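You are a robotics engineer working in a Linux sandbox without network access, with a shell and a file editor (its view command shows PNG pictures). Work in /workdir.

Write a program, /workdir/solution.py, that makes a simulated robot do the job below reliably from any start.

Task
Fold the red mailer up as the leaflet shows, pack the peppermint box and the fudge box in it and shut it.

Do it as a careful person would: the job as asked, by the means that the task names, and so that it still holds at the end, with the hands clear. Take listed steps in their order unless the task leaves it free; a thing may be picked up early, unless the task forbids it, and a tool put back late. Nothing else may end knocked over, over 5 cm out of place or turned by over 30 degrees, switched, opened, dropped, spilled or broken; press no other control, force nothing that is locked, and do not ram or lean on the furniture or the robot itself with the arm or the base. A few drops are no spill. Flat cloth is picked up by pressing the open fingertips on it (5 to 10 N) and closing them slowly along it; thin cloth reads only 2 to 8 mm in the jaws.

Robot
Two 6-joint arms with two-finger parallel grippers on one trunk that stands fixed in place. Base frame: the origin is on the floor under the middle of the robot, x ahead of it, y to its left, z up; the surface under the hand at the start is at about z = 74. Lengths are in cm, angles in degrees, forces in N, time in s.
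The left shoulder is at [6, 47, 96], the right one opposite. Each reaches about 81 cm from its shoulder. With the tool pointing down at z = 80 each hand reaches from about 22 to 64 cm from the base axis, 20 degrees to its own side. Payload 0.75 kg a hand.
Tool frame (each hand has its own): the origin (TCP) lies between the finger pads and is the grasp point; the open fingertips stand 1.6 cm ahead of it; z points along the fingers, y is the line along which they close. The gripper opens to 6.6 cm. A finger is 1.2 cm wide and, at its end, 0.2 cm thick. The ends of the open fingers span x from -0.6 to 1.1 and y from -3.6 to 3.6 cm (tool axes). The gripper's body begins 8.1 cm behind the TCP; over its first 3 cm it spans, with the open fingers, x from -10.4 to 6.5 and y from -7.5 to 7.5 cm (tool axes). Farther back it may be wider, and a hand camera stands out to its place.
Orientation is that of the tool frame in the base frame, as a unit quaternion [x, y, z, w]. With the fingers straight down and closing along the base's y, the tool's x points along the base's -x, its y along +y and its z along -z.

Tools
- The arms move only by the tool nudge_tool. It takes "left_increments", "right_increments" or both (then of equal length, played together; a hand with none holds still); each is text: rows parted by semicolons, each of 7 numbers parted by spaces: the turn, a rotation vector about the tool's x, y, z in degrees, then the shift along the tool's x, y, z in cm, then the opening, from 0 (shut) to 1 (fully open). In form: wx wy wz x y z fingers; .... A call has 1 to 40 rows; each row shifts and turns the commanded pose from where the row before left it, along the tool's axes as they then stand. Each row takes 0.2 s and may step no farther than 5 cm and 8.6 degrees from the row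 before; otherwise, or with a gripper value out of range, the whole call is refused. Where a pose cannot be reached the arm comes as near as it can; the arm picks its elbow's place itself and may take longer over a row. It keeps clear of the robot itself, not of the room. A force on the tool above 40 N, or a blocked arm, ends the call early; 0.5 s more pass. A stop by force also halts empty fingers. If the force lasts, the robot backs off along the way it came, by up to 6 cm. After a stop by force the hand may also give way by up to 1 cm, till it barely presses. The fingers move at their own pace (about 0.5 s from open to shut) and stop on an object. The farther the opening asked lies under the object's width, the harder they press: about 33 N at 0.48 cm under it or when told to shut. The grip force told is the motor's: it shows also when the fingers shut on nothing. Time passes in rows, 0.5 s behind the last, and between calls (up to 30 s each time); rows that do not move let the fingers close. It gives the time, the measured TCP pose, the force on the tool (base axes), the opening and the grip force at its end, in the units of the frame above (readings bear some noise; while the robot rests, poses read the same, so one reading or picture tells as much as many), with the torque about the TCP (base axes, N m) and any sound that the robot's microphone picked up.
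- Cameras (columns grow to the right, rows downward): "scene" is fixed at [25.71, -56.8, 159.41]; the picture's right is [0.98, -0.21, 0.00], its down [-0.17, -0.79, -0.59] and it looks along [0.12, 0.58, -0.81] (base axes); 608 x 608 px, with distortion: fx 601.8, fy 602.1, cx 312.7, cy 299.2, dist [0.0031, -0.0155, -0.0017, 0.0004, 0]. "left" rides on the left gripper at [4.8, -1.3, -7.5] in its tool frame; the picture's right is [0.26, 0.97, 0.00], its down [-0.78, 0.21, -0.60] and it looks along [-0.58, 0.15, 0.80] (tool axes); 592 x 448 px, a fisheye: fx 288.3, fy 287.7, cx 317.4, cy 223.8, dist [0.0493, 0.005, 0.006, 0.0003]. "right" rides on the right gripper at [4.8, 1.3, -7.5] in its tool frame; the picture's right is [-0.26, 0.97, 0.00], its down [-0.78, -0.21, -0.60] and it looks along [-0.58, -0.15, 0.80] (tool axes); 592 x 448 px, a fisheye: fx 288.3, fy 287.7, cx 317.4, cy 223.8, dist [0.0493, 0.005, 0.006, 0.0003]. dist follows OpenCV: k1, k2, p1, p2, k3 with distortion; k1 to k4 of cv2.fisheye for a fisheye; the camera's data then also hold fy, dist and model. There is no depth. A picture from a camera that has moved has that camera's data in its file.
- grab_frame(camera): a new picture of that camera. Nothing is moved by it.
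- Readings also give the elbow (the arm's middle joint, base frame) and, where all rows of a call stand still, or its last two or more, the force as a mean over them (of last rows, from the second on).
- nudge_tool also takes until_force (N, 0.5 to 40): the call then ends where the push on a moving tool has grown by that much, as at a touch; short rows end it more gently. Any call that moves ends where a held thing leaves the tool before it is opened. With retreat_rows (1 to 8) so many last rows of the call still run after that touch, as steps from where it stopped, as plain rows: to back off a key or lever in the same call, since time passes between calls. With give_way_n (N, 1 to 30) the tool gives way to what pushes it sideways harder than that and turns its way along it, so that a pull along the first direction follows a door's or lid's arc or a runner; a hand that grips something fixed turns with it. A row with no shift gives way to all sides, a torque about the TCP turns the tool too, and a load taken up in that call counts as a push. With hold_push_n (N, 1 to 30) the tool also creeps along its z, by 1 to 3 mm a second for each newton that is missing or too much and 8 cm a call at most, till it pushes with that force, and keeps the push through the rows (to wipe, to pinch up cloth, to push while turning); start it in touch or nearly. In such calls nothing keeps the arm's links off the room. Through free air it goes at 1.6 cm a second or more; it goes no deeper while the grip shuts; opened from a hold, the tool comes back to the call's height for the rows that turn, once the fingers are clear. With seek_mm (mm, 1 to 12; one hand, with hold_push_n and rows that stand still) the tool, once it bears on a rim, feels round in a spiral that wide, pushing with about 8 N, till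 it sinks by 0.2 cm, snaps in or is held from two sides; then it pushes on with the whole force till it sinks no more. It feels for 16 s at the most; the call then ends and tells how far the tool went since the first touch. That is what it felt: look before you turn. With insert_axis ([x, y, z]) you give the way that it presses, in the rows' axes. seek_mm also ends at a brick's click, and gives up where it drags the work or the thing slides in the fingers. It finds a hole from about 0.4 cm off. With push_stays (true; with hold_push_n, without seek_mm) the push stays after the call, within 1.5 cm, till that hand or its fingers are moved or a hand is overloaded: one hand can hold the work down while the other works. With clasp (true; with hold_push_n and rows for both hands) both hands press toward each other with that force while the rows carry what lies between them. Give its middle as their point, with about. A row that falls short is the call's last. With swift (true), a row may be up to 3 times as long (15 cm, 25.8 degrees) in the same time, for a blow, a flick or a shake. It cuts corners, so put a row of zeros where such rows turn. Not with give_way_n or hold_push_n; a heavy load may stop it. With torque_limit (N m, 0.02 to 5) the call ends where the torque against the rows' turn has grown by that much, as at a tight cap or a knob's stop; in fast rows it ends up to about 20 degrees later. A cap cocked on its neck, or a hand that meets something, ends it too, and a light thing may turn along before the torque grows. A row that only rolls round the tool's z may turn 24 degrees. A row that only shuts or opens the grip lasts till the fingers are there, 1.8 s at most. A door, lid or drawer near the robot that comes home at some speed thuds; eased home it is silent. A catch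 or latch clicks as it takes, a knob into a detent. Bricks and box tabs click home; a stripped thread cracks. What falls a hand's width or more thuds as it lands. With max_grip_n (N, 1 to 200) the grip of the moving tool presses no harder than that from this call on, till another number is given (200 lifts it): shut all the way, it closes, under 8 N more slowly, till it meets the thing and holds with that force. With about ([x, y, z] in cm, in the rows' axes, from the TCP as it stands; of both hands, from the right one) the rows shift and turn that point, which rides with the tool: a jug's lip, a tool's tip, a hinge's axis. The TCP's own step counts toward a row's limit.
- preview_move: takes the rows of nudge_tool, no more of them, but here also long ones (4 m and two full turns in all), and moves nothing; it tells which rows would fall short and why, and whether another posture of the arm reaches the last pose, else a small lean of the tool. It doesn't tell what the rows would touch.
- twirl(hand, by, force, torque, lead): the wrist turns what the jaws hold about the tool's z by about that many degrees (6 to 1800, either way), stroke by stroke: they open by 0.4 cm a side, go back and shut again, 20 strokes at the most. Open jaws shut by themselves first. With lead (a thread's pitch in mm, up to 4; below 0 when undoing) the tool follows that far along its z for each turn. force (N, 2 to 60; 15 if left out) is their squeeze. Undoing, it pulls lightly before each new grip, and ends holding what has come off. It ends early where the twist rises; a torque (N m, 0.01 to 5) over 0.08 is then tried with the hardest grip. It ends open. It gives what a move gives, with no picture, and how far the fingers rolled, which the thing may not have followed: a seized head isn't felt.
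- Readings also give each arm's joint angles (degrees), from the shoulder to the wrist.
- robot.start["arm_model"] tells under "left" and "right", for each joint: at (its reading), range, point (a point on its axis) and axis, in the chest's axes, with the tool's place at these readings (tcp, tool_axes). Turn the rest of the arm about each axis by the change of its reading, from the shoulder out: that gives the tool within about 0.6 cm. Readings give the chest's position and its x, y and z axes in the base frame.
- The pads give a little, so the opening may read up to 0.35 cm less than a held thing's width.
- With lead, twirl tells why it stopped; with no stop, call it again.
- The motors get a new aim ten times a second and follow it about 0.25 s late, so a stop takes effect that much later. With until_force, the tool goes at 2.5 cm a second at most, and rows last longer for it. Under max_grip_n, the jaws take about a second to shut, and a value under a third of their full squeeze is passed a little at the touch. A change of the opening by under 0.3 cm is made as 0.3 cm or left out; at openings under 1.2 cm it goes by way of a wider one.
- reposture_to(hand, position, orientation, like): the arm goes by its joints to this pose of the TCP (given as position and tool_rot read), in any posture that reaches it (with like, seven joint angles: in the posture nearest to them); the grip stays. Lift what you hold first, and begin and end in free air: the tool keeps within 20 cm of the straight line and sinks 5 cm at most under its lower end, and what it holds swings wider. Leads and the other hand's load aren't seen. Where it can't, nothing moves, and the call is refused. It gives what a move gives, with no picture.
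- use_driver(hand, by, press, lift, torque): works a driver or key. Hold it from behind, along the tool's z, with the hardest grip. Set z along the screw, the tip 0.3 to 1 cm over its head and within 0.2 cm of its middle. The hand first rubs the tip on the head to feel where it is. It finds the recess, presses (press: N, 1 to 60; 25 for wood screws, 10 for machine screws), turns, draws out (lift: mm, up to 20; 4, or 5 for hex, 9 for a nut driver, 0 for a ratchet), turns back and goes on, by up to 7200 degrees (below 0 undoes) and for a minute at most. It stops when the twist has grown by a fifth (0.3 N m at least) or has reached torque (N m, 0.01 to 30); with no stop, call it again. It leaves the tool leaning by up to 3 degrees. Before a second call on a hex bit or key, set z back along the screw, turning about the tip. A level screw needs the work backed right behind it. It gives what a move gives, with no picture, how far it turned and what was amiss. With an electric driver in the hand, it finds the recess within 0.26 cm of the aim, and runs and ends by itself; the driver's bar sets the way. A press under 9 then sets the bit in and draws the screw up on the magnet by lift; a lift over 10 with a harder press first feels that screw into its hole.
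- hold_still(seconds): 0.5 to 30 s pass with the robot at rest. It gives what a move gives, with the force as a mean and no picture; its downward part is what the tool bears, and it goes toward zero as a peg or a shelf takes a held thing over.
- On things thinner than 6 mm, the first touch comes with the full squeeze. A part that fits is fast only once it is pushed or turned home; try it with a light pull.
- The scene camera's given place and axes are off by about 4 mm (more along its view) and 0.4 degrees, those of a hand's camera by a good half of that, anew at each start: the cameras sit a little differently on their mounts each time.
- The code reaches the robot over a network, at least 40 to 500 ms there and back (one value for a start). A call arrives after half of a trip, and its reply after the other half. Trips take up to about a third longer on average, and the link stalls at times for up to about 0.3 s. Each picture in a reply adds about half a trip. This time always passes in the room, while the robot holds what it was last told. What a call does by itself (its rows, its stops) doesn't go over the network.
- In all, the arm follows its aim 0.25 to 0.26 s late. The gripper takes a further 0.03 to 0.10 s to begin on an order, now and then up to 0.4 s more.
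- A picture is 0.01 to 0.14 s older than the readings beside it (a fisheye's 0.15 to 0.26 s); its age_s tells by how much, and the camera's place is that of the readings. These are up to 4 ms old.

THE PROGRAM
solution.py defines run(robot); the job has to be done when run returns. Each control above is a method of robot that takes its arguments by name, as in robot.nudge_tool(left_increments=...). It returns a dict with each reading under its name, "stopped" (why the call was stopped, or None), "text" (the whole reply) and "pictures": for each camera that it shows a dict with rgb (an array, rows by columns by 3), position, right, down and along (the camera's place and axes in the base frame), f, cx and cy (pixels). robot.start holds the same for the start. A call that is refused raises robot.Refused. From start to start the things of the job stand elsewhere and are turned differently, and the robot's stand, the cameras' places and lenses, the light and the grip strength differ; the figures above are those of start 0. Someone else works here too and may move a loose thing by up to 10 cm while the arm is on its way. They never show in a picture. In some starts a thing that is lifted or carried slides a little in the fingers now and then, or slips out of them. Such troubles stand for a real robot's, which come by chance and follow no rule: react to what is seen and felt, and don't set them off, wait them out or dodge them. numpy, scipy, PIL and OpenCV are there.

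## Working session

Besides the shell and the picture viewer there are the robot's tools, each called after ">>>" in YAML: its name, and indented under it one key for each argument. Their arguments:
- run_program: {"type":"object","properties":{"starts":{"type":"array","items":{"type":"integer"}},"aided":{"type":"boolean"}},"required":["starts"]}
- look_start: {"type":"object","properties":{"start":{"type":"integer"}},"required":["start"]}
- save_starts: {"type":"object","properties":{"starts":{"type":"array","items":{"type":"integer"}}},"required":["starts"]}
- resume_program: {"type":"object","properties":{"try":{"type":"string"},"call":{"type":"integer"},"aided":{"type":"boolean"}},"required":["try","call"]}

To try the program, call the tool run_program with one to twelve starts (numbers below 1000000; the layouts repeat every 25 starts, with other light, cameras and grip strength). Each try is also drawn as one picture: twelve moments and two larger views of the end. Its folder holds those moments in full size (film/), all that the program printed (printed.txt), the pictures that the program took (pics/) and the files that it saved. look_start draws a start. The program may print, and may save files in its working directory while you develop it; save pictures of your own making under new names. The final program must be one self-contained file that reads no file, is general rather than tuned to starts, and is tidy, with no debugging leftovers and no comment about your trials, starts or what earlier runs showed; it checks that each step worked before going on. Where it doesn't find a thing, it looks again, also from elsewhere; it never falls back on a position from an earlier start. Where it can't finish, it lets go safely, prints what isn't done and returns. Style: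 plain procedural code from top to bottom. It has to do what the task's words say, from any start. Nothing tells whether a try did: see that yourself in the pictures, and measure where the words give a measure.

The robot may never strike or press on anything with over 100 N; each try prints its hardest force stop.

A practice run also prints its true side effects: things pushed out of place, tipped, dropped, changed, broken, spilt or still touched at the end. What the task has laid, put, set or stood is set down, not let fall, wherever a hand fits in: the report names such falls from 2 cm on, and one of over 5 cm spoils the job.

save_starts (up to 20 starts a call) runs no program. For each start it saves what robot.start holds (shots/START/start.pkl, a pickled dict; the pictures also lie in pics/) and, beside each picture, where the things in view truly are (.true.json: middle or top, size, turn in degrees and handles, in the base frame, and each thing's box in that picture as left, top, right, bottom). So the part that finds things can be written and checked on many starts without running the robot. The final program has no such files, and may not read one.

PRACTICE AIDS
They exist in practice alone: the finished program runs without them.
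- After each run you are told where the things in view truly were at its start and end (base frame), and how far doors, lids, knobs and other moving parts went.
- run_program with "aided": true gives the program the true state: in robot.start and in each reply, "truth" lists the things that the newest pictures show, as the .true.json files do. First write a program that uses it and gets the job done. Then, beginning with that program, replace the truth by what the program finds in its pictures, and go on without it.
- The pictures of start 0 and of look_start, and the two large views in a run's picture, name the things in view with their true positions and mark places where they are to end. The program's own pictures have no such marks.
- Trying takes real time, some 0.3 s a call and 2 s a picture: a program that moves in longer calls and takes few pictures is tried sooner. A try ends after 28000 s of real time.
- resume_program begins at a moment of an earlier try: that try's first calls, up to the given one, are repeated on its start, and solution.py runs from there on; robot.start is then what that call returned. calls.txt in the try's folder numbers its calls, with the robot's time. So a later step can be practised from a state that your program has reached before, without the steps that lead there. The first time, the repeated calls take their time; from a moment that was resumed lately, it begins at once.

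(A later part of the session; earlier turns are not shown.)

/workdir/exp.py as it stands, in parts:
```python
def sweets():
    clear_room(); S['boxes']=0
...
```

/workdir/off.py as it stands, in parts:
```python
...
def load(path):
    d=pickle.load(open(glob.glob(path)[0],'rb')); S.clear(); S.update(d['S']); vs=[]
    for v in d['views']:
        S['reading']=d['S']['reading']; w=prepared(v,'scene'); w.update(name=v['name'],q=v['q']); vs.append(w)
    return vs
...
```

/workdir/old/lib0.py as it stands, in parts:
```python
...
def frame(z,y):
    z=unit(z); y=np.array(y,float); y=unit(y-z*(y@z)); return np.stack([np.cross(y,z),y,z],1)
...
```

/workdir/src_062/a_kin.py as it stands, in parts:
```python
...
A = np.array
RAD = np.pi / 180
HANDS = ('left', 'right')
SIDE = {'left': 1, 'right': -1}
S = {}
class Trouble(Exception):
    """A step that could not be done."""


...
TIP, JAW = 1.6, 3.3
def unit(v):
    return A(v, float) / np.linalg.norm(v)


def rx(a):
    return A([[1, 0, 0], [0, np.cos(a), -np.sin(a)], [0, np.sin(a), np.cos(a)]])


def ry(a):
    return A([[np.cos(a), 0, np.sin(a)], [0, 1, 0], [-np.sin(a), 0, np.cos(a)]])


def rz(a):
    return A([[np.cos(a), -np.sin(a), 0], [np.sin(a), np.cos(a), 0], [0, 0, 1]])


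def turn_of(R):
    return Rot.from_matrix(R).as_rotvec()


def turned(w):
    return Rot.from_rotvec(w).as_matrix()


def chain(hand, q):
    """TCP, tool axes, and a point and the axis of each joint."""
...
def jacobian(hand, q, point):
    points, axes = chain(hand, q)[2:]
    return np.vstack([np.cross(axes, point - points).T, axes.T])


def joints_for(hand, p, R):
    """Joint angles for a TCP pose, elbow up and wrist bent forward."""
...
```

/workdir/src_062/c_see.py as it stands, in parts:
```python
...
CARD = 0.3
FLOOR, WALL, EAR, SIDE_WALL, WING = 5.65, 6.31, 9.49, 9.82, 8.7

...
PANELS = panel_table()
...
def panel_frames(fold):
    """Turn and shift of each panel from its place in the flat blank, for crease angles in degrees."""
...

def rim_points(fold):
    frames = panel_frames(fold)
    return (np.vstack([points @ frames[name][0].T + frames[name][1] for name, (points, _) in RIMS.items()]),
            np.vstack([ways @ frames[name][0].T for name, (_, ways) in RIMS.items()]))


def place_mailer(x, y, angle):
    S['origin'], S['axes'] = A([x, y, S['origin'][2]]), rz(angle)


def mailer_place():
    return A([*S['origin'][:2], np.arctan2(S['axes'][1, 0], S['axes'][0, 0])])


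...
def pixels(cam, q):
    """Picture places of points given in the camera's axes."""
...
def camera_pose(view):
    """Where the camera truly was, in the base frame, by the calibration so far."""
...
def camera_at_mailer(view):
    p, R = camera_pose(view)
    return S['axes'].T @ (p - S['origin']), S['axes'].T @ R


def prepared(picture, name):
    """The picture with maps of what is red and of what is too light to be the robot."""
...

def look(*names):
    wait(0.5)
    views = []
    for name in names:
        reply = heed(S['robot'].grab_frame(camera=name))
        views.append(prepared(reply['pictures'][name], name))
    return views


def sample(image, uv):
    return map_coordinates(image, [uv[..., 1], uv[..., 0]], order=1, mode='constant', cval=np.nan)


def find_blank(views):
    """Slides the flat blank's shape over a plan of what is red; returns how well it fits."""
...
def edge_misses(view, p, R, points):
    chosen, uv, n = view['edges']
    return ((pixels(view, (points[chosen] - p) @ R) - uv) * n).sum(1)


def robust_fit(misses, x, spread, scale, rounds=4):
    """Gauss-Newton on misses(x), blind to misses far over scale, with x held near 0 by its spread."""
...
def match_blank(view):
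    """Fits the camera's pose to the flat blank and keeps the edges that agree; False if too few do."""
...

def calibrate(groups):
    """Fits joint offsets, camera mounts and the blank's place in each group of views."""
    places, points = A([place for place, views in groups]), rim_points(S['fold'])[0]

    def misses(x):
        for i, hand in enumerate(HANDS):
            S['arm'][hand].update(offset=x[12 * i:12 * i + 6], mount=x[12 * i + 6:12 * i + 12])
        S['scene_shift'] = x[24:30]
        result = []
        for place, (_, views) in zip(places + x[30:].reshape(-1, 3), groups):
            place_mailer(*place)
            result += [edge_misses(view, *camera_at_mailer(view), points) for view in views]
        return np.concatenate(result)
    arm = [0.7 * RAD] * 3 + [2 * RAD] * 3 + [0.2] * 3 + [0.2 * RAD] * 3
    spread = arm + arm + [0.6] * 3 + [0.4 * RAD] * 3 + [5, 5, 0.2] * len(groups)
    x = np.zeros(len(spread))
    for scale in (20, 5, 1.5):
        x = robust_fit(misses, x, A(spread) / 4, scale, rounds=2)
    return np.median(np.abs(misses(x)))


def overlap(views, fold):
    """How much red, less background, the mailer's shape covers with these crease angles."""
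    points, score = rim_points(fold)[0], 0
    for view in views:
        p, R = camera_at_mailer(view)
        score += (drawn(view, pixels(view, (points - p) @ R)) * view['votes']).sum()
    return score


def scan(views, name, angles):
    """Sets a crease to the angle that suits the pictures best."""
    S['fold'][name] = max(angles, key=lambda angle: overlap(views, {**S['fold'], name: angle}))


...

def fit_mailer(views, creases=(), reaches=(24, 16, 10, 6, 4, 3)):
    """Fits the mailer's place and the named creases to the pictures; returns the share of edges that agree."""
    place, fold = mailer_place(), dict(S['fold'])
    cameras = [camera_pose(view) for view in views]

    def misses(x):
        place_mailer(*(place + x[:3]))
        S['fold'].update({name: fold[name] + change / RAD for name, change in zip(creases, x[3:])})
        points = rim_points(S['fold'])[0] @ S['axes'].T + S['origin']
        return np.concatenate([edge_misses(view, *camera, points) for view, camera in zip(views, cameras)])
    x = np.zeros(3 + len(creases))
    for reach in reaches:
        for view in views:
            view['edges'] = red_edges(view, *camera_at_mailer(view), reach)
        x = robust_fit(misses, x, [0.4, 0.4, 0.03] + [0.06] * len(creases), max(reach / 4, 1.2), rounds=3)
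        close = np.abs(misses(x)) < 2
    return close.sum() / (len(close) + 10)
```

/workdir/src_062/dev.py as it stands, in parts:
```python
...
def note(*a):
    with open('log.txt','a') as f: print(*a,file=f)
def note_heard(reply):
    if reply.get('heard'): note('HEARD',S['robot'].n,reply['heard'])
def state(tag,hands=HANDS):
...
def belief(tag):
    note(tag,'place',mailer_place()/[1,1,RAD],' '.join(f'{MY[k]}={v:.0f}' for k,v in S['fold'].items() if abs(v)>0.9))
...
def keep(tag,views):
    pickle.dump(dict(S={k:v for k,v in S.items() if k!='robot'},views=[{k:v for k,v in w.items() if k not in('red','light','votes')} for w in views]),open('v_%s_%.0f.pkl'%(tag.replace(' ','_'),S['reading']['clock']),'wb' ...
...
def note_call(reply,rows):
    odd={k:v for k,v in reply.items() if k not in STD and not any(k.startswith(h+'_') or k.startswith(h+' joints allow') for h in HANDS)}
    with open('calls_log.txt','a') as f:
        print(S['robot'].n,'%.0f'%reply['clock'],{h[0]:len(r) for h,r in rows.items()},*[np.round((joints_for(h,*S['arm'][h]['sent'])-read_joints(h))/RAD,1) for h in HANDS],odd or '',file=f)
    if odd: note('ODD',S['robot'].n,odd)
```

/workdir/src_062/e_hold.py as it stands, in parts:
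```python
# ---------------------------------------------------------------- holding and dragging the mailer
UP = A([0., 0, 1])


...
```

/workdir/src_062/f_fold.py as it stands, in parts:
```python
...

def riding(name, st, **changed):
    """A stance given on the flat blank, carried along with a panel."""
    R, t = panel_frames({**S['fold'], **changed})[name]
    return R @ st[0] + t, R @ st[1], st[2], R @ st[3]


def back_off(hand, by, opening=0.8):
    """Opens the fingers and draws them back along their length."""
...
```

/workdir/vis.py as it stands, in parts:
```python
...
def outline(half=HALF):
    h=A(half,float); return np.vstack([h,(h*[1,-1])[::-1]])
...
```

```bash
cd /workdir && for d in runs/061_start7 runs/061_start8 runs/062_start7 runs/062_start8; do echo "# $d"; sed -n '/^sweets/,/== sweets/p' $d/log.txt | cut -c1-200; done; grep -A12 '== ear3' runs/062_start0/log.txt | cut -c1-200 | head -14; grep -h -i -E 'slip|slid|someone|moved' runs/06[12]_*/*.txt | cut -c1-200 | sort | uniq -c | head
```

```text
# runs/061_start7
sweets {'peppermint box': array([45.01, 26.96,  2.15]), 'fudge box': array([ 53.4 , -30.28,   0.18])}
   M(0.1,-0.2,0.1,y-0,t0) p(45.3,26.8,0.8,y-57,t0) f(53.4,-30.3,0.9,y10,t0) 
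sight peppermint box 0.04 [45.07 27.05  2.15]
gripped M(0.1,-0.2,0.1,y-0,t0) p(45.0,26.6,0.8,y-57,t0) f(53.4,-30.3,0.9,y10,t0) |l 14.6,28.9,0.3 e-0.2,-0.2,-0.1 f9 w4.73 
parked True M(0.1,-0.2,0.1,y-0,t0) p(49.1,41.1,0.8,y99,t0) f(53.4,-30.3,0.9,y10,t0) |l 20.8,42.9,0.5 e-0.3,-0.3,-0.0 f2 
sight fudge box 0.01 [ 53.47 -30.18   0.18]
gripped M(0.1,-0.2,0.1,y-0,t0) p(49.1,41.1,0.8,y99,t0) f(53.5,-30.5,0.9,y10,t0) |r 13.7,-28.9,0.3 e-0.0,-0.1,-0.1 f10 w5.12 
ODD 69 {'stopped in row 13 (right hand)': 'the held thing left the tool; the commanded pose is now the measured one'}
stop stopped in row 13 (right hand): the held thing left the tool; the commanded pose is now the measured one ['stopped in row 13 (right hand): the held thing left the tool; the commanded pose is now 
parked False M(0.1,-0.2,0.1,y-0,t0) p(49.1,41.1,0.8,y99,t0) f(51.1,-35.6,0.9,y53,t0) |r 9.9,-35.1,3.6 e0.1,-0.0,-0.0 f6 
sight fudge box 0.01 [ 51.22 -35.45   0.93]
gripped M(0.1,-0.2,0.1,y-0,t0) p(49.1,41.1,0.8,y99,t0) f(51.2,-35.7,0.9,y53,t0) |r 10.7,-33.6,0.3 e0.0,-0.0,-0.1 f6 w5.12 
parked True M(0.1,-0.2,0.1,y-0,t0) p(49.1,41.1,0.8,y99,t0) f(48.8,-42.3,0.9,y100,t0) |r 7.2,-39.7,0.4 e-0.2,-0.0,-0.1 f1 
== sweets done, call 94, t=153 M(0.1,-0.2,0.1,y-0,t0) |l -0.5,39.7,19.9 e0.3,-0.0,-0.1 f2 |r -12.3,-29.4,20.2 e-0.2,-0.0,0.2 f8 
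# runs/061_start8
sweets {'peppermint box': array([28.77, 29.19,  2.29]), 'fudge box': array([ 24.77, -44.87,   2.76])}
   M(-0.5,-0.4,0.1,y-0,t0) p(28.7,28.8,0.8,y-50,t0) f(24.2,-44.9,0.9,y-22,t0) 
sight peppermint box 0.01 [28.72 29.23  2.29]
gripped M(-0.5,-0.4,0.1,y-0,t0) p(28.7,28.8,0.8,y-50,t0) f(24.2,-44.9,0.9,y-22,t0) |l -7.0,35.5,0.3 e-0.0,0.2,-0.1 f7 w4.71 
ODD 52 {'stopped in row 5 (left hand)': 'the held thing left the tool; the commanded pose is now the measured one'}
stop stopped in row 5 (left hand): the held thing left the tool; the commanded pose is now the measured one ['stopped in row 5 (left hand): the held thing left the tool; the commanded pose is now the 
sight peppermint box 0.01 [28.83 29.33  2.29]
gripped M(-0.5,-0.4,0.1,y-0,t0) p(28.6,28.9,0.8,y-49,t0) f(24.2,-44.9,0.9,y-22,t0) |l -7.0,35.5,0.3 e-0.2,0.0,-0.1 f8 w4.71 
ODD 63 {'stopped in row 5 (left hand)': 'the held thing left the tool; the commanded pose is now the measured one'}
stop stopped in row 5 (left hand): the held thing left the tool; the commanded pose is now the measured one ['stopped in row 5 (left hand): the held thing left the tool; the commanded pose is now the 
sight peppermint box 0.02 [28.56 29.39  2.28]
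gripped M(-0.5,-0.4,0.1,y-0,t0) p(28.5,29.0,0.8,y-50,t0) f(24.2,-44.9,0.9,y-22,t0) |l -7.1,35.5,0.3 e-0.0,0.1,-0.1 f7 w4.71 
parked True M(-0.5,-0.4,0.1,y-0,t0) p(48.8,41.2,0.8,y-93,t0) f(24.2,-44.9,0.9,y-22,t0) |l 12.4,48.9,0.2 e-0.4,-0.1,-0.3 f4 
sight fudge box 0.01 [ 24.96 -44.67   2.76]
gripped M(-0.5,-0.4,0.1,y-0,t0) p(48.8,41.2,0.8,y-93,t0) f(24.1,-44.9,0.9,y-22,t0) |r -7.2,-38.6,0.3 e-0.0,0.1,-0.1 f4 w5.12 
parked True M(-0.5,-0.4,0.1,y-0,t0) p(48.8,41.2,0.8,y-93,t0) f(48.2,-42.4,0.9,y87,t0) |r 16.6,-34.8,0.3 e-0.1,0.0,-0.2 f8 
== sweets done, call 98, t=161 M(-0.5,-0.4,0.1,y-0,t0) |l -8.3,41.1,20.1 e-0.4,0.1,0.1 f2 |r -4.4,-29.3,20.0 e0.1,-0.4,0.0 f10 
# runs/062_start7
sweets {'peppermint box': array([45.03, 26.92,  2.15]), 'fudge box': array([ 53.44, -30.31,   0.18])}
   M(0.1,-0.1,0.1,y-0,t0) p(45.3,26.8,0.8,y-57,t0) f(53.4,-30.3,0.9,y10,t0) 
sight peppermint box 0.04 [45.1  27.02  2.14]
gripped M(0.1,-0.1,0.1,y-0,t0) p(45.2,26.7,0.8,y-57,t0) f(53.4,-30.3,0.9,y10,t0) |l 14.7,29.1,0.3 e-0.1,-0.0,-0.1 f10 w4.73 
parked True M(0.1,-0.1,0.1,y-0,t0) p(49.1,41.5,0.8,y99,t0) f(53.4,-30.3,0.9,y10,t0) |l 20.9,43.2,0.4 e-0.2,-0.0,-0.1 f3 
sight fudge box 0.01 [ 53.5  -30.22   0.19]
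gripped M(0.1,-0.1,0.1,y-0,t0) p(49.1,41.5,0.8,y99,t0) f(53.4,-30.4,0.9,y10,t0) |r 13.8,-28.9,0.3 e0.0,-0.1,-0.1 f10 w5.12 
parked True M(0.1,-0.1,0.1,y-0,t0) p(49.1,41.5,0.8,y99,t0) f(48.9,-42.1,0.9,y99,t0) |r 7.3,-39.6,0.4 e-0.1,0.1,-0.1 f0 
== sweets done, call 77, t=128 M(0.1,-0.1,0.1,y-0,t0) |l -0.9,40.1,20.2 e-0.2,0.4,0.2 f5 |r -12.0,-29.4,20.3 e0.2,-0.1,0.3 f10 
# runs/062_start8
sweets {'peppermint box': array([28.75, 29.16,  2.29]), 'fudge box': array([ 24.77, -44.88,   2.76])}
   M(-0.5,-0.4,0.1,y-0,t0) p(28.7,28.8,0.8,y-50,t0) f(24.2,-44.9,0.9,y-22,t0) 
sight peppermint box 0.01 [28.74 29.23  2.28]
gripped M(-0.5,-0.4,0.1,y-0,t0) p(28.6,28.8,0.8,y-49,t0) f(24.2,-44.9,0.9,y-22,t0) |l -7.0,35.4,0.3 e-0.1,0.1,-0.1 f6 w4.71 
parked True M(-0.5,-0.4,0.1,y-0,t0) p(48.6,41.1,0.8,y-93,t0) f(24.2,-44.9,0.9,y-22,t0) |l 12.3,48.8,0.1 e-0.4,-0.2,-0.4 f7 
sight fudge box 0.00 [ 24.96 -44.69   2.76]
gripped M(-0.5,-0.4,0.1,y-0,t0) p(48.6,41.1,0.8,y-93,t0) f(24.2,-44.9,0.9,y-22,t0) |r -7.2,-38.6,0.3 e-0.1,0.1,-0.1 f7 w5.12 
parked True M(-0.5,-0.4,0.1,y-0,t0) p(48.6,41.1,0.8,y-93,t0) f(48.0,-42.4,0.9,y87,t0) |r 16.5,-34.9,0.3 e-0.2,-0.0,-0.2 f12 
== sweets done, call 76, t=129 M(-0.5,-0.4,0.1,y-0,t0) |l -8.2,41.0,20.1 e-0.2,-0.0,0.1 f4 |r -4.5,-29.0,20.0 e0.0,-0.2,-0.0 f8 
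== ear3 done, call 203, t=446 M(-0.6,-0.3,0.4,y1,t3) B=23 F=85 lbe=100 lfe=-6 rbe=91 rfe=172 |l -5.7,0.9,4.4 e-0.2,-0.2,0.4 f4 w0.18 |r -5.5,-6.6,2.8 e-0.1,-0.1,-0.2 f8 w0.68 
fit 0.84 place [35.61  2.04 12.08] F=89 B=18 lbe=100 rfe=172 rbe=100
   M(-0.6,-0.3,0.5,y-0,t4) B=23 F=86 lbe=100 rbe=91 rfe=172 
ear pinched M(-0.6,-0.2,0.6,y-0,t4) B=23 F=86 lbe=90 rbe=91 rfe=172 |l 7.8,9.5,3.7 e0.1,0.0,0.1 f20 w0.18 |r -5.6,-6.5,3.1 e-0.0,-0.0,0.1 f5 w0.66 
back upright M(-0.6,-0.3,0.6,y-0,t3) B=63 F=87 lbe=92 lfe=-6 lo=2 rbe=91 rfe=172 |l 3.0,9.4,3.3 e0.1,-0.1,0.4 f12 w0.19 |r -5.6,-6.5,3.1 e-0.0,-0.1,0.1 f4 w0.66 
== back2 done, call 220, t=478 M(-0.5,-0.3,0.6,y-0,t3) B=63 F=87 lbe=92 lfe=-6 lo=2 rbe=91 rfe=172 |l 3.0,9.4,3.3 e0.2,-0.1,0.4 f11 w0.19 |r -5.6,-6.5,3.1 e-0.0,-0.1,0.1 f4 w0.66 
BAD back2 B=63 
let go M(-0.6,-0.4,0.2,y-0,t0) B=60 F=84 L=-2 lbe=91 lfe=-6 rfe=104 |l 3.0,9.4,3.3 e0.1,-0.1,0.3 f11 w0.19 |r -4.6,-15.2,12.9 e-0.1,-0.0,-0.1 f12 
fit 0.87 place [35.58  1.89 11.4 ] F=86 B=87 lbe=90 rfe=100 rbe=100
   M(-0.5,-0.3,0.2,y-0,t0) B=60 F=84 L=-2 lbe=91 lfe=-6 rfe=104 
under M(-0.1,-0.5,0.8,y3,t4) B=60 F=84 lbe=88 lfe=-6 lo=4 rfe=104 |l 2.9,9.8,3.3 e0.2,-0.1,0.2 f8 w0.18 |r -1.9,-20.6,2.0 e0.1,-0.0,-0.0 f9 
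set down M(-0.0,-0.7,0.2,y3,t0) B=60 F=84 lbe=89 lfe=-6 lo=1 rfe=104 ri=5 ro=11 rt=6 |l 2.9,9.4,3.2 e0.1,-0.3,0.3 f16 w0.19 |r -1.9,-19.8,3.7 e0.1,0.0,0.0 f11 
pushed M(-0.2,-0.7,0.4,y2,t1) B=60 F=84 lbe=90 lfe=-6 lo=1 rfe=104 ri=7 ro=32 rt=8 |l 2.9,9.4,3.2 e0.1,-0.3,0.3 f14 w0.19 |r -2.3,-17.2,8.6 e-0.3,-0.1,-0.3 f6 
```

```bash
cd /workdir && python3 - <<'E'
import re
p='src/a_kin.py'; s=open(p).read()
s='''"""Folds the red mailer as its leaflet shows, packs the peppermint box and the fudge box in it and shuts it.

Lengths are in cm and forces in N. Crease angles and the leans of a hand are in degrees, other angles in radians.
The dict S holds what is known of the robot, the mailer and the sweets.
"""
'''+s
s=s.replace("HANDS = ('left', 'right')","UP = A([0., 0, 1])\nHANDS = ('left', 'right')")
s=s.replace('''    """A step that could not be done."""
''','''    """A step could not be done."""


def tried(step, *args):
    """Runs a step; False if the step says so or runs into trouble."""
    try:
        return step(*args) is not False
    except Trouble as trouble:
        print('Hindered: %s.' % trouble)
        note('RETRY', step.__name__, trouble)
        return False


def other(hand):
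    return HANDS[1 - HANDS.index(hand)]
''')
open(p,'w').write(s)
E
cat > src/b_move.py <<'E'
# ---------------------------------------------------------------- moving
# A stance is (point between the fingertips, tool axes, opening, push) in the mailer's frame:
# origin under the middle of its floor, u toward the lid, v to the left, z up.
STIFFNESS = A([280, 430, 700, 90, 180, 50]) / RAD
LOWEST, HIGHEST = A([-170, -100, 5, -170, 7, -170]) * RAD, A([170, 68, 172, 170, 122, 170]) * RAD
LAG_UP = A([0.2, 0.7, 0.5, 0.2, 0.25, 0.2]) * RAD
LAG_DOWN = A([-0.2, -1.15, -0.55, -0.3, -0.28, -0.15]) * RAD
DOWN = np.diag([-1., 1, -1])


def read_pose(hand):
    r = S['reading']
    return A(r[hand + '_position'], float), Rot.from_quat(r[hand + '_tool_rot']).as_matrix()


def read_joints(hand):
    return joints_for(hand, *read_pose(hand))


def width(hand):
    return S['reading'][hand + '_width']


def set_up(robot):
    start = robot.start
    S.update(robot=robot, reading=dict(start), origin=A([0., 0, 74]), axes=np.eye(3), shoulder={}, arm={},
             scene_shift=np.zeros(6), fold=dict.fromkeys(PANELS, 0), sweets={}, clicks=0)
    for hand in HANDS:
        S['shoulder'][hand] = A(start['arm_model'][hand]['point'][1]) + np.round(start['chest position'], 1)
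        S['arm'][hand] = dict(offset=np.zeros(6), mount=np.zeros(6), up=LAG_UP.copy(), down=LAG_DOWN.copy(),
                              opening=1.0)
    take_readings_as_aim()


def take_readings_as_aim():
    for hand in HANDS:
        S['arm'][hand].update(sent=read_pose(hand), aim=read_joints(hand), driven=read_joints(hand), way=np.zeros(6),
                              push=np.zeros(3))


def stance_of(hand, q):
    arm = S['arm'][hand]
    p, R = chain(hand, q + arm['offset'])[:2]
    return S['axes'].T @ (p + TIP * R[:, 2] - S['origin']), S['axes'].T @ R, arm['opening'], arm['push']


def where(hand):
    return stance_of(hand, read_joints(hand))


def aimed(hand):
    return stance_of(hand, S['arm'][hand]['aim'])


def motor_angles(hand, p, R):
    R = S['axes'] @ R
    q = joints_for(hand, S['origin'] + S['axes'] @ p - TIP * R[:, 2], R) - S['arm'][hand]['offset']
    if np.any(q < LOWEST) or np.any(q > HIGHEST):
        note('posture', np.round(q / RAD))
        raise Trouble('the %s arm cannot take the posture needed' % hand)
    return q


def row_to(hand, q, opening, push):
    """The row that takes the joints to q, led by their friction and by the wanted push."""
    arm = S['arm'][hand]
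    p, R = chain(hand, q)[:2]
    bend = jacobian(hand, q, p + TIP * R[:, 2])[:3].T @ (S['axes'] @ push) / STIFFNESS
    arm['way'] = np.clip(arm['way'] + (q + bend - arm['driven']) / (0.06 * RAD), -1, 1)
    lead = arm['down'] + (arm['up'] - arm['down']) * (arm['way'] + 1) / 2
    p, R = chain(hand, q + lead + bend)[:2]
    p0, R0 = arm['sent']
    w, d = turn_of(R0.T @ R), R0.T @ (p - p0)
    w, d = w / max(1, np.linalg.norm(w) / (8.4 * RAD)), d / max(1, np.linalg.norm(d) / 4.9)
    arm.update(sent=(p0 + R0 @ d, R0 @ turned(w)), aim=q, driven=q + bend, opening=opening, push=push)
    return ' '.join('%.4f' % x for x in (*w / RAD, *d, np.clip(opening, 0, 1)))


def heed(reply):
    """Keeps a reply's readings and counts the clicks heard."""
    S['reading'].update(reply)
    S['clicks'] += (reply.get('heard') or '').count('click')
    note_heard(reply)
    return reply


def wait(seconds):
    heed(S['robot'].hold_still(seconds=seconds))


def send(rows, **options):
    """Plays rows. False if the arm fell short or a held thing left it; being blocked is trouble."""
    for first in range(0, max(map(len, rows.values())), 40):
        increments = {hand + '_increments': ';'.join(rows[hand][first:first + 40]) for hand in rows}
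        reply = heed(S['robot'].nudge_tool(**increments, **options))
        note_call(reply, rows)
        if reply['stopped'] or 'out of reach' in reply['text']:
            take_readings_as_aim()
            if reply['stopped'] and 'left the tool' not in reply['stopped']:
                raise Trouble('an arm was blocked')
            return False
    return True


def between(hand, a, b, t):
    """Joint angles part of the way from a to b: the wrist turns evenly while the fingertips go straight."""
    point = (1 - t) * stance_of(hand, a)[0] + t * stance_of(hand, b)[0]
    q = a + t * (b - a)
    for _ in range(3):
        tip = stance_of(hand, q)[0]
        q[:3] += np.linalg.solve(jacobian(hand, q, S['origin'] + S['axes'] @ tip)[:3, :3], S['axes'] @ (point - tip))
    return q


def move_together(paths, step=2.5, squeeze=None):
    """Takes each hand through its list of stances, all of one length, by at most step cm a row."""
    angles = {hand: [S['arm'][hand]['aim']] + [motor_angles(hand, *st[:2]) for st in paths[hand]] for hand in paths}
    paths = {hand: [aimed(hand)] + paths[hand] for hand in paths}
    rows = {hand: [] for hand in paths}
    for leg in range(max(map(len, paths.values())) - 1):
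        n = int(np.ceil(max(max(np.linalg.norm(paths[hand][leg + 1][0] - paths[hand][leg][0]) / step, 0.5,
                                np.linalg.norm(angles[hand][leg + 1] - angles[hand][leg]) / (5.5 * RAD))
                            for hand in paths) - 1e-6))
        for hand in paths:
            a, b = paths[hand][leg:leg + 2]
            for t in np.arange(1, n + 1) / n:
                q = between(hand, *angles[hand][leg:leg + 2], t)
                rows[hand].append(row_to(hand, q, a[2] + t * (b[2] - a[2]), a[3] + t * (b[3] - a[3])))
    return send(rows, **({} if squeeze is None else {'max_grip_n': squeeze}))


def move(hand, *path, **options):
    return move_together({hand: list(path)}, **options)


def settle(*hands, tries=0):
    """In free air: relearns each joint's lag and, so many times, closes what is left of the way."""
    for attempt in range(tries + 1):
        rows = {}
        for hand in hands:
            arm, q = S['arm'][hand], read_joints(hand)
            miss = arm['aim'] - q
            lag = joints_for(hand, *arm['sent']) - q
            clipped = (lag < LAG_DOWN - 1.2 * RAD) | (lag > LAG_UP + 1.2 * RAD)
            if clipped.any():
                lag = np.where(clipped, np.clip(lag, arm['down'], arm['up']), lag)
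                arm['sent'] = chain(hand, q + lag)[:2]
            for key, sign in (('up', 1), ('down', -1)):
                arm[key] = arm[key] + (sign * arm['way'] > 0.99) * 0.8 * np.clip(lag - arm[key], -0.01, 0.01)
            if np.linalg.norm(where(hand)[0] - aimed(hand)[0]) > 0.08 and attempt < tries:
                arm['way'] = np.where(np.abs(miss) > 0.04 * RAD, np.sign(miss), arm['way'] * 0.9)
                rows[hand] = [row_to(hand, arm['aim'], arm['opening'], arm['push'])]
        if not rows:
            return
        send(rows)


# ---------------------------------------------------------------- stances
def tool(z, y):
    """Tool axes with the fingers along z, closing as nearly along y as can be."""
    z = unit(z)
    y = unit(A(y) - z * (A(y) @ z))
    return np.stack([np.cross(y, z), y, z], 1)


def leaning(hand, lean, swing=0, roll=0):
    """Tool axes leaning in from the hand's own side, swung forward about z and rolled about the fingers."""
    s = SIDE[hand]
    return rz(s * swing * RAD) @ rx(-s * lean * RAD) @ DOWN @ rz(-s * roll * RAD)


def stance(point, R, opening=0.0, finger=0, push=(0, 0, 0)):
    """The stance that has the tip of one finger (+1, -1 along the tool's y; 0: between them) at point."""
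    return A(point, float) - finger * JAW * opening * R[:, 1], R, opening, A(push, float)


def from_base(point, R, opening):
    """The stance for a point given by the base's x and y and the height over the table."""
    return stance(S['axes'].T @ (A(point) - [*S['origin'][:2], 0]), S['axes'].T @ R, opening)


def shifted(st, by, push=(0, 0, 0), opening=None):
    return st[0] + by, st[1], st[2] if opening is None else opening, A(push, float)


def drawn_back(st, by, opening=None):
    return shifted(st, -by * st[1][:, 2], opening=opening)


def pivoted(st, pivot, R):
    return pivot + R @ (st[0] - pivot), R @ st[1], st[2], st[3]


def pressing(hand, force):
    """The stance that stays where the hand is and presses down."""
    return (*where(hand)[:3], -force * UP)


E
python3 - <<'E'
p='/workdir/src/c_see.py'; s=open(p).read()
old=s[s.index('def calibrate(groups)'):s.index('def overlap(')]
new='''def calibrate(views):
    """Fits joint offsets, camera mounts and the blank's place; returns how many views then agree."""
    place, points = mailer_place(), rim_points(S['fold'])[0]

    def misses(x):
        for i, hand in enumerate(HANDS):
            S['arm'][hand].update(offset=x[12 * i:12 * i + 6], mount=x[12 * i + 6:12 * i + 12])
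        S['scene_shift'] = x[24:30]
        place_mailer(*(place + x[30:]))
        return [edge_misses(view, *camera_at_mailer(view), points) for view in views]
    arm = [0.7 * RAD] * 3 + [2 * RAD] * 3 + [0.2] * 3 + [0.2 * RAD] * 3
    spread = arm + arm + [0.6] * 3 + [0.4 * RAD] * 3 + [5, 5, 0.2]
    x = np.zeros(len(spread))
    for scale in (20, 5, 1.5):
        x = robust_fit(lambda x: np.concatenate(misses(x)), x, A(spread) / 4, scale, rounds=2)
    note('calibrated', A([np.median(np.abs(each)) for each in misses(x)]))
    return sum(np.median(np.abs(each)) < 1 for each in misses(x))


'''
s=s.replace(old,new)
old=s[s.index('def scan('):s.index('def fit_mailer(')]
new='''def scan(views, choices):
    """Of several dicts of crease angles, takes on the one that suits the pictures best."""
    S['fold'].update(max(choices, key=lambda choice: overlap(views, {**S['fold'], **choice})))


def fit_widely(views):
    """Tries the mailer's shape at places all round the known one and takes the best."""
    def score(place):
        place_mailer(*place)
        return overlap(views, S['fold'])
    shifts = np.arange(-10, 11, 2.5)
    places = [mailer_place() + [x, y, angle * RAD] for x in shifts for y in shifts for angle in (-16, 0, 16)]
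    place_mailer(*max(places, key=score))


def fit_roughly(views):
    """Shifts and turns the mailer step by step while its shape covers more red."""
    place = mailer_place()

    def score(x):
        place_mailer(*(place + x * [1, 1, 3 * RAD]))
        return overlap(views, S['fold']) - 12 * x @ x
    x = np.zeros(3)
    best = score(x)
    for size in (2, 1, 0.5, 0.25):
        for _ in range(8):
            before = best
            for change in np.vstack([np.eye(3), -np.eye(3)]) * size:
                value = score(x + change)
                if value > best:
                    best, x = value, x + change
            if best == before:
                break
    score(x)


'''
s=s.replace(old,new)
s=s.replace("def fit_mailer(views, creases=(), reaches=(24, 16, 10, 6, 4, 3)):","def fit_mailer(views, creases=()):").replace("for reach in reaches:","for reach in (24, 16, 10, 6, 4, 3):")
s=s.replace('''def rim_points(fold):''','''def riding(name, st, **changed):
    """A stance given on the flat blank, carried along with a panel."""
    R, t = panel_frames({**S['fold'], **changed})[name]
    return R @ st[0] + t, R @ st[1], st[2], R @ st[3]


def rim_points(fold):''')
s=s.replace("FLOOR, WALL, EAR, SIDE_WALL, WING = 5.65, 6.31, 9.49, 9.82, 8.7","FLOOR, EAR, SIDE_WALL, WING = 5.65, 9.49, 9.82, 8.7")
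s=s.replace('''def look(*names):
    wait(0.5)
    views = []
    for name in names:
        reply = heed(S['robot'].grab_frame(camera=name))
        views.append(prepared(reply['pictures'][name], name))
    return views
''','''def look(*names):
    """Takes a picture with each camera once the arms are at rest."""
    wait(0.5)
    return [prepared(heed(S['robot'].grab_frame(camera=name))['pictures'][name], name) for name in names]
''')
open(p,'w').write(s)
E
grep -n "def rays" -B2 -A3 src/*.py | head; python3 - <<'E'
import pickle,glob
d=pickle.load(open(sorted(glob.glob('/workdir/runs/062_start3/v_held*'))[0],'rb')); print(d['S']['fold'], [v['name'] for v in d['views']])
E
```

```text
src/e_sweets.py-7-
src/e_sweets.py-8-
src/e_sweets.py:9:def rays(cam, uv):
src/e_sweets.py-10-    """Directions, in the camera's axes, of picture places."""
src/e_sweets.py-11-    xy = (uv - [cam['cx'], cam['cy']]) / [cam['f'], cam['fy']]
src/e_sweets.py-12-    r = np.linalg.norm(xy, axis=1) + 1e-9
{'floor': 0, 'front': np.float64(86.7811534071231), 'back': np.float64(90.16251650193217), 'lid': np.float64(-1.4462259165809925), 'flap': 0, 'left front ear': 90, 'left back ear': 90, 'left wing': 0, 'left outer': 90, 'left top': 88, 'left inner': 92, 'right front ear': 90, 'right back ear': 90, 'right wing': 0, 'right outer': 90, 'right top': 88, 'right inner': 92} ['left', 'scene']
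```

```bash
cd /workdir && cat > src/d_survey.py <<'E'
# ---------------------------------------------------------------- finding the mailer
# A viewpoint is u, v (to the hand's own side), z, and the hand's lean, swing and roll in the base frame.
OVER_BLANK, OVER_FRONT, OVER_CORNER, BESIDE = (5, 13, 14, 20), (-6, 5, 16, 12), (-6, 13, 16, 20), (-1, 17, 9, 55)
SURVEY = ((0, 13, 22, 15, 0, 0), (6, 12, 12, 25, 25, 40), (-2, 14, 9, 20, -10, 90), (2, 18, 8, 45, -25, 30),
          (9, 16, 10, 20, 0, -25), (0, 10, 11, 15, 60, 0), (1, 14, 14, 40, -30, 80))


def viewing(hand, u, v, z, *lean):
    return stance((u, SIDE[hand] * v, z), S['axes'].T @ leaning(hand, *lean), 1)


def survey_views():
    """Pictures of the flat blank from many postures of both hands."""
    views = []
    for u, v, z, *lean in SURVEY:
        x, y = (S['origin'] + u * S['axes'][:, 0])[:2]
        if tried(move_together, {hand: [from_base((x, y + SIDE[hand] * v, z), leaning(hand, *lean), 1)]
                                 for hand in HANDS}, 3.5):
            settle(*HANDS)
            views += look(*HANDS)
    return [view for view in views + look('scene') if match_blank(view)]


def survey():
    """Finds the flat blank and calibrates the arms and cameras on its outline."""
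    views = [prepared(picture, name) for name, picture in S['robot'].start['pictures'].items()]
    for x in (30, 38, 26, 34):
        if find_blank(views) > 0.45:
            views = survey_views()
            keep('survey', views)
            if len(views) >= 9 and calibrate(views) >= max(9, len(views) - 2):
                return
        note('RETRY survey', len(views))
        move_together({hand: [from_base((x, SIDE[hand] * 16, 27), DOWN, 1)] for hand in HANDS}, step=3.5)
        views = look('scene', *HANDS)
    raise Trouble('the mailer is not to be seen')


def angles_of(crease, *angles):
    return [{crease: angle} for angle in angles]


def refit(views, creases, choices):
    """Takes the best of each list of choices, then fits place and creases; False if the pictures disagree."""
    place = mailer_place()
    for options in choices:
        scan(views, options)
    fit_roughly(views)
    for options in choices:
        scan(views, options)
    fold, agreement = dict(S['fold']), fit_mailer(views, creases)
    belief('fit %.2f' % agreement); keep('fit', views)
    if agreement > (0.75 if fold['front'] == 0 else 0.52):
        return True
    note('RETRY fit', agreement)
    place_mailer(*place)
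    S['fold'] = fold
    return False


def check(hand, creases=(), *choices):
    """Brings the held mailer's place and creases up to date with what one hand sees from where it is."""
    settle(hand)
    return refit(look(hand), creases, choices)


def locate(hands, viewpoint, creases=(), *choices):
    """Looks for the loose mailer where it was; if it is not there, more widely and from higher up."""
    for attempt in range(5):
        tried(move_together, {hand: [shifted(viewing(hand, *viewpoint), 1.5 * attempt * UP)] for hand in hands}, 3.5)
        settle(*hands)
        views, before = look(*hands), mailer_place()
        if not refit(views, creases, choices):
            fit_widely(views + look('scene'))
        elif np.linalg.norm((mailer_place() - before)[:2]) < 4:
            return views
    raise Trouble('the mailer is not to be seen')


E
cat > src/e_hold.py <<'E'
# ---------------------------------------------------------------- holding and shifting the mailer
def set_grip(hand, opening, squeeze=200):
    return move(hand, shifted(aimed(hand), 0, opening=opening), squeeze=squeeze)


def pinches(hand, layers):
    """Whether one layer of card, or a double one, is between the shut fingers."""
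    return 0.08 < width(hand) < 0.45 if layers == 1 else 0.5 < width(hand) < 1.1


def pinch(hand, grip, layers, opening=0.8):
    """Comes at a grip along the fingers and shuts them; tells whether the card is in them."""
    move(hand, drawn_back(grip, 4, opening), drawn_back(grip, 0, opening), step=1.2)
    settle(hand, tries=1)
    move(hand, grip, squeeze=200)
    state('pinched')
    return pinches(hand, layers)


def back_off(hand, by, opening=0.8):
    set_grip(hand, opening)
    move(hand, drawn_back(aimed(hand), by), step=1.2)


def withdraw(*hands):
    """Lets go and leaves the mailer, wherever a step broke off."""
    for hand in hands:
        tried(back_off, hand, 6, 0.7)
        here = aimed(hand)
        tried(move, hand, shifted(here, [0, SIDE[hand] * 2, max(14 - here[0][2], 0)], opening=1))


def stand_by(*hands):
    """Raises the hands and takes them to their own sides."""
    move_together({hand: [shifted(aimed(hand), max(16 - aimed(hand)[0][2], 0) * UP, opening=1),
                          from_base((28, SIDE[hand] * 35, 20), DOWN, 1)] for hand in hands}, step=3.5, squeeze=200)


def press_down(stances, force):
    """Sets shut fingertips down on their points from above and keeps them pressed there."""
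    for height, step in ((1.2, 2.5), (0.45, 0.3), (-0.1, 0.1)):
        move_together({hand: [shifted(st, height * UP)] for hand, st in stances.items()}, step=step)
    move_together({hand: [pressing(hand, force)] for hand in stances}, step=0.05)


def lift_off(*hands, by=3):
    move_together({hand: [shifted(where(hand), 0), shifted(where(hand), UP)] for hand in hands}, step=0.5)
    move_together({hand: [shifted(aimed(hand), (by - 1) * UP)] for hand in hands})


def hold_down(hand, u, v, lean):
    st = stance([u, v, CARD + 0.1], leaning(hand, lean, 0, 90))
    move(hand, shifted(st, 8 * UP))
    press_down({hand: st}, 8)


def carried(st, place):
    """A stance as it will be when the mailer has been taken to a place (x, y, angle)."""
    R = S['axes'].T @ rz(place[2])
    return S['axes'].T @ (A([*place[:2], S['origin'][2]]) - S['origin']) + R @ st[0], R @ st[1], st[2], R @ st[3]


def drag(goal):
    """Slides the flat mailer toward a place under two fingertips."""
    u, v = (8.5, 12.3) if S['fold']['left back ear'] + S['fold']['right back ear'] < 10 else (2, 12.5)
    press_down({hand: stance([u, SIDE[hand] * v, CARD + 0.05], S['axes'].T @ leaning(hand, 25)) for hand in HANDS}, 7)
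    places = np.linspace(mailer_place(), goal, 6)[1:]
    move_together({hand: [(carried(aimed(hand), place)[0], *aimed(hand)[1:]) for place in places] for hand in HANDS},
                  step=0.8)
    lift_off(*HANDS)
    place_mailer(*goal)


def is_at(place, slack):
    return np.all(np.abs(mailer_place() - place) < slack * A([0.8, 1.2, 2.5 * RAD]))


def drag_to(place, slack):
    for attempt in range(6):
        if is_at(place, slack + attempt / 3):
            return
        if not tried(drag, place):
            withdraw(*HANDS)
        locate(HANDS, OVER_BLANK)
    raise Trouble('the mailer does not slide')


def wall_grip(hand, u, z, lean, opening=0.0):
    """The stance that pinches a double side wall, leaning back and with its bulky side away from the lid."""
    return stance([u, SIDE[hand] * EAR, z], ry(-lean * RAD) @ leaning(hand, 0, 0, 180), opening)


def take_wall(hand, u=-1.2, z=4, lean=34):
    grip = wall_grip(hand, u, z, lean)
    for attempt in range(3):
        move(hand, drawn_back(grip, 7, 0.6))
        if tried(pinch, hand, grip, 2, 0.6):
            return
        withdraw(hand)
        locate([hand], OVER_CORNER)
    raise Trouble('the %s side wall cannot be taken' % hand)


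def carry_to(hand, place):
    """Takes the mailer, held by a wall, to another place just above the table; tells whether it is still held."""
    path = [carried(shifted(aimed(hand), 0.4 * UP), key) for key in np.linspace(mailer_place(), place, 6)]
    move(hand, *path, shifted(path[-1], -0.4 * UP), step=0.7)
    place_mailer(*place)
    return pinches(hand, 2)


def fetch(hand, viewpoint, place, slack):
    """Makes sure that the folded mailer stands at a place, and leaves the hand at a viewpoint."""
    for attempt in range(4):
        locate([hand], viewpoint, ('lid',))
        if is_at(place, slack + attempt / 2):
            return
        take_wall(hand)
        tried(carry_to, hand, place)
        back_off(hand, 8)
    raise Trouble('the mailer cannot be brought within reach')


E
cat > src/e_sweets.py <<'E'
# ---------------------------------------------------------------- the boxes of sweets
# Size of each box, and of its green part from the top down: a label, or the whole box.
SWEETS = {'peppermint box': ((13.5, 4.8, 1.7), (8.6, 2.6, 0)), 'fudge box': ((10.5, 5.2, 1.8), (10.5, 5.2, 1.8))}
PACKING_PLACE = A([39.5, 0, 0])
TIP_HEIGHT = 0.4


def rays(cam, uv):
    """Directions, in the camera's axes, of picture places."""
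    xy = (uv - [cam['cx'], cam['cy']]) / [cam['f'], cam['fy']]
    r = np.linalg.norm(xy, axis=1) + 1e-9
    a, d = np.arctan(r), cam['dist']
    if cam['model'] == 'fisheye':
        for _ in range(8):
            a = r / (1 + a ** 2 * (d[0] + a ** 2 * (d[1] + a ** 2 * (d[2] + a ** 2 * d[3]))))
    return np.column_stack([xy * (np.sin(a) / r)[:, None], np.cos(a)])


def green_shapes(view):
    rgb = cv2.GaussianBlur(view['rgb'].astype(np.float32), (0, 0), 0.8)
    green = (rgb[..., 1] - np.maximum(rgb[..., 0], rgb[..., 2])) / (rgb[..., 1] + 20) > 0.13
    green = cv2.morphologyEx(green.astype(np.uint8), cv2.MORPH_CLOSE, np.ones((9, 9)))
    shapes = cv2.findContours(green, cv2.RETR_EXTERNAL, cv2.CHAIN_APPROX_SIMPLE)[0]
    return [cv2.convexHull(shape)[:, 0].astype(float) for shape in shapes if cv2.contourArea(shape) > 30]


def sight(name, views, origin, axes, span):
    """The best sighting of a box lying within a span of a plane's origin: how far off its size is, and its place."""
    (_, _, height), (length, breadth, depth) = SWEETS[name]
    best = np.inf, None
    for view in views:
        p, R = camera_pose(view)
        p, R = axes.T @ (p - origin), axes.T @ R
        for shape in green_shapes(view):
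            ways = rays(view, shape) @ R.T
            if ways[:, 2].max() > -0.15:
                continue
            area, plan = cv2.intersectConvexConvex(*[(p + ways * (z - p[2]) / ways[:, 2:])[:, :2].astype(np.float32)
                                                     for z in (height, height - depth - 0.01)])
            if area < 3:
                continue
            (x, y), sides, angle = cv2.minAreaRect(plan)
            angle = (angle + 90 * (sides[1] > sides[0])) * RAD
            ends = A([(u, v, 0) for u in (-6, -5.5, -5, 5, 5.5, 6) for v in np.linspace(-1.5, 1.5, 7)])
            red = sample(view['red'], pixels(view, (ends @ rz(angle).T + [x, y, height] - p) @ R))
            striped = 0.15 < np.mean(np.nan_to_num(red) > 0.25) < 0.8
            miss = abs(max(sides) / length - 1) + abs(min(sides) / breadth - 1) + 0.5 * (depth == 0 and not striped)
            if miss < best[0] and abs(x) < span[0] and abs(y) < span[1]:
                best = miss, A([x, y, angle])
    return best


def sight_on_table(name, views):
    miss, place = sight(name, views, A([45, 0, S['origin'][2]]), np.eye(3), (30, 62))
    return miss, None if place is None else place + [45, 0, 0]


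def search_for(name):
    """Looks over both sides of the table, from several places, till a box is seen."""
    for x, y, roll in ((28, 35, 0), (36, 42, 45), (42, 28, -40), (44, 36, 100), (30, 18, 0)):
        move_together({hand: [from_base((x, SIDE[hand] * y, 20), leaning(hand, 0, 0, roll), 1)] for hand in HANDS},
                      step=3.5, squeeze=200)
        miss, place = sight_on_table(name, look('scene', *HANDS))
        if miss < 0.45:
            return place
    raise Trouble('the %s is not to be seen' % name)


def ease(hand, st):
    """How well a stance suits the arm: below 0 it is out of reach or too near the robot's platform."""
    try:
        q = motor_angles(hand, *st[:2])
    except Trouble:
        return -9
    corners = A([(x, y, -9.7) for x in (-3, 3) for y in (-7.5, 7.5)] + [(-10.4, 0, -10), (6.5, 0, -9)])
    corners = (corners @ st[1].T + st[0]) @ S['axes'].T + S['origin']
    room = np.maximum(corners[:, 0] - 17, corners[:, 2] - 83).min() - 2.3
    return min(room / 4, (HIGHEST - q).min() / 0.15 - 0.2, (q - LOWEST).min() / 0.15 - 0.5, 1)


def sweet_grip(hand, place):
    """The tool axes that suit best to take a box across its width: in the base frame and in the box's own."""
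    options = []
    for flip in (0, np.pi):
        for along in (0, 15, -15, 30, -30):
            for across in (0, 9, -9):
                R = rz(place[2] + flip) @ rx(across * RAD) @ ry(along * RAD) @ DOWN
                room = min(ease(hand, from_base((*place[:2], z), R, 1)) for z in (0.5, 9))
                options.append((min(room, 0.7) - abs(along) / 50 - abs(across) / 20 - 5 * (room < 0), along, R))
    score, along, R = max(options, key=lambda option: option[0])
    if score < -4:
        raise Trouble('a box of sweets is out of reach')
    return R, ry(along * RAD) @ DOWN


def holds(hand, name):
    return -0.7 < width(hand) - SWEETS[name][0][1] < 0.35


def grasp(hand, name, place):
    """Takes a box that lies at a place and lifts it a little; tells whether it came along."""
    R, S['held'] = sweet_grip(hand, place)
    grip = from_base((*place[:2], TIP_HEIGHT + JAW * abs(R[2, 1])), R, 1)
    move(hand, shifted(grip, 8 * UP), shifted(grip, 3 * UP))
    settle(hand, tries=2)
    move(hand, grip, step=0.5)
    if where(hand)[0][2] > grip[0][2] + 0.6:
        return False
    set_grip(hand, 0)
    state('gripped', [hand])
    return holds(hand, name) and move(hand, shifted(grip, 3 * UP, opening=0), step=0.8) and holds(hand, name)


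def pick_up(name):
    """Finds a box, takes it and lifts it; returns the hand that holds it."""
    place = S['sweets'].pop(name, None)
    for attempt in range(10):
        if place is None:
            place = search_for(name)
        hand = HANDS[int(place[1] < 0)]
        R = sweet_grip(hand, place)[0]
        move(hand, from_base(A([*place[:2], 10]) + 2.5 * R[:, 0] * [1, 1, 0], R, 1), step=3.5)
        settle(hand)
        miss, seen = sight_on_table(name, look(hand))
        note('sight', name, '%.2f' % miss, seen)
        if miss < 0.25 and np.linalg.norm(seen[:2] - place[:2]) < 2.5 and abs(np.sin(seen[2] - place[2])) < 0.3:
            if tried(grasp, hand, name, seen):
                return hand
            note('RETRY grasp')
            set_grip(hand, 1)
            move(hand, shifted(aimed(hand), 7 * UP))
        place = seen if miss < 0.25 or miss < 1 and attempt % 2 == 0 else None
    raise Trouble('the %s could not be picked up' % name)


def holding(hand, point, tilt=0):
    """The stance that has the held box's underside at a point, its length along v and its far side tilted up."""
    options = [stance(point + TIP_HEIGHT * box[:, 2], box @ S['held'])
               for box in (ry(-tilt * RAD) @ rz(SIDE[hand] * turn * RAD) for turn in (-90, 90))]
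    return options[0] if ease(hand, options[0]) > 0 else options[1]


def set_aside(hand, name):
    """Sets the held box down far out on the hand's own side; tells whether it got there."""
    spot = (49, SIDE[hand] * 42)
    there = holding(hand, from_base((*spot, 0), DOWN, 0)[0])
    done = holds(hand, name) and move(hand, shifted(there, 2.5 * UP), step=2)
    if done:
        settle(hand, tries=1)
        done = move(hand, there, step=0.4)
    set_grip(hand, 1)
    state('parked %s' % done, [hand])
    if done:
        S['sweets'][name] = A([*spot, mailer_place()[2] + np.pi / 2])
    stand_by(hand)
    return done


def in_the_way(name):
    if name not in S['sweets']:
        S['sweets'][name] = search_for(name)
    (length, breadth, _), (x, y, angle) = SWEETS[name][0], S['sweets'][name]
    rim = A([(u, v, 0) for u in np.linspace(-0.5, 0.5, 7) * length for v in (-breadth / 2, breadth / 2)])
    rim = rim @ rz(angle).T + [x, y, 0]
    return x < 28 or np.any(np.abs(rim[:, 1]) < np.where(rim[:, 0] < 48, 32, 19))


def clear_room():
    """Moves the boxes out of the room that the folding needs."""
    for name in SWEETS:
        for attempt in range(6):
            if in_the_way(name):
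                set_aside(pick_up(name), name)
        if in_the_way(name):
            raise Trouble('the %s could not be moved aside' % name)


def slid_in_hand(hand, name):
    """How far the held box's middle is from the fingers; None if it does not lie square in them."""
    point, R = where(hand)[:2]
    box = R @ S['held'].T
    origin = S['origin'] + S['axes'] @ (point - TIP_HEIGHT * box[:, 2])
    miss, seen = sight(name, look(hand), origin, S['axes'] @ box, (3.5, 2))
    note('in hand', '%.2f' % miss, seen)
    return seen[0] * box[:, 0] if miss < 0.35 else None


def lay_in(hand, name, floor, must_see):
    """Lays the held box in the mailer, leaning back to pass between the front wall and the upright lid."""
    tilt, u = np.interp(floor, [0.3, 2], [24, 21]), np.interp(floor, [0.3, 2], [2.3, 1.6])
    beside = holding(hand, A([u - 2, SIDE[hand] * 27, 3]), tilt / 2)
    if not move(hand, beside, step=2):
        return False
    fetch(other(hand), BESIDE, PACKING_PLACE, 2)
    there = holding(hand, A([u, 0, floor + 1.25]), tilt)
    over = shifted(there, [-1, 0, 7.5 - floor])
    if not (holds(hand, name) and move(hand, shifted(over, [-1, SIDE[hand] * 19, 0]), over, step=2)):
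        return False
    settle(hand, tries=2)
    slid = slid_in_hand(hand, name)
    state('over', [hand])
    if slid is None and must_see:
        move(hand, shifted(over, [-1, SIDE[hand] * 19, 0]), beside, step=2)
        return False
    there = there if slid is None else shifted(there, -slid)
    if move(hand, shifted(there, [-1, 0, 7]), shifted(there, [-0.4, 0, 4]), shifted(there, 2 * UP), there, step=0.6):
        state('down', [hand])
        set_grip(hand, (SWEETS[name][0][1] + 0.45) / (2 * JAW))
    state('opened', [hand])
    move(hand, shifted(aimed(hand), 2.5 * UP), shifted(over, 0, opening=aimed(hand)[2]), step=0.8)


def is_packed(hand, name, floor):
    views = locate([hand], OVER_FRONT, ('lid',))
    miss, seen = sight(name, views, S['origin'] + floor * UP, S['axes'], (5, 8))
    note('packed', '%.2f' % miss, seen)
    return miss < 1


def pack(name, floor):
    """Packs a box on a floor of some height: the mailer's own, or the box under it."""
    for attempt in range(6):
        hand = pick_up(name)
        if not tried(lay_in, hand, name, floor, attempt < 2) and holds(hand, name) and aimed(hand)[2] == 0:
            move(hand, shifted(aimed(hand), max(9.5 - aimed(hand)[0][2], 0) * UP * (abs(aimed(hand)[0][1]) < 20)))
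            set_aside(hand, name)
        else:
            set_grip(hand, 1)
            move(hand, shifted(aimed(hand), max(12 - aimed(hand)[0][2], 0) * UP))
            packed = is_packed(hand, name, floor)
            stand_by(*HANDS)
            if packed:
                return
        note('RETRY pack')
    raise Trouble('the %s could not be packed' % name)


E
```

```text
(no output)
```

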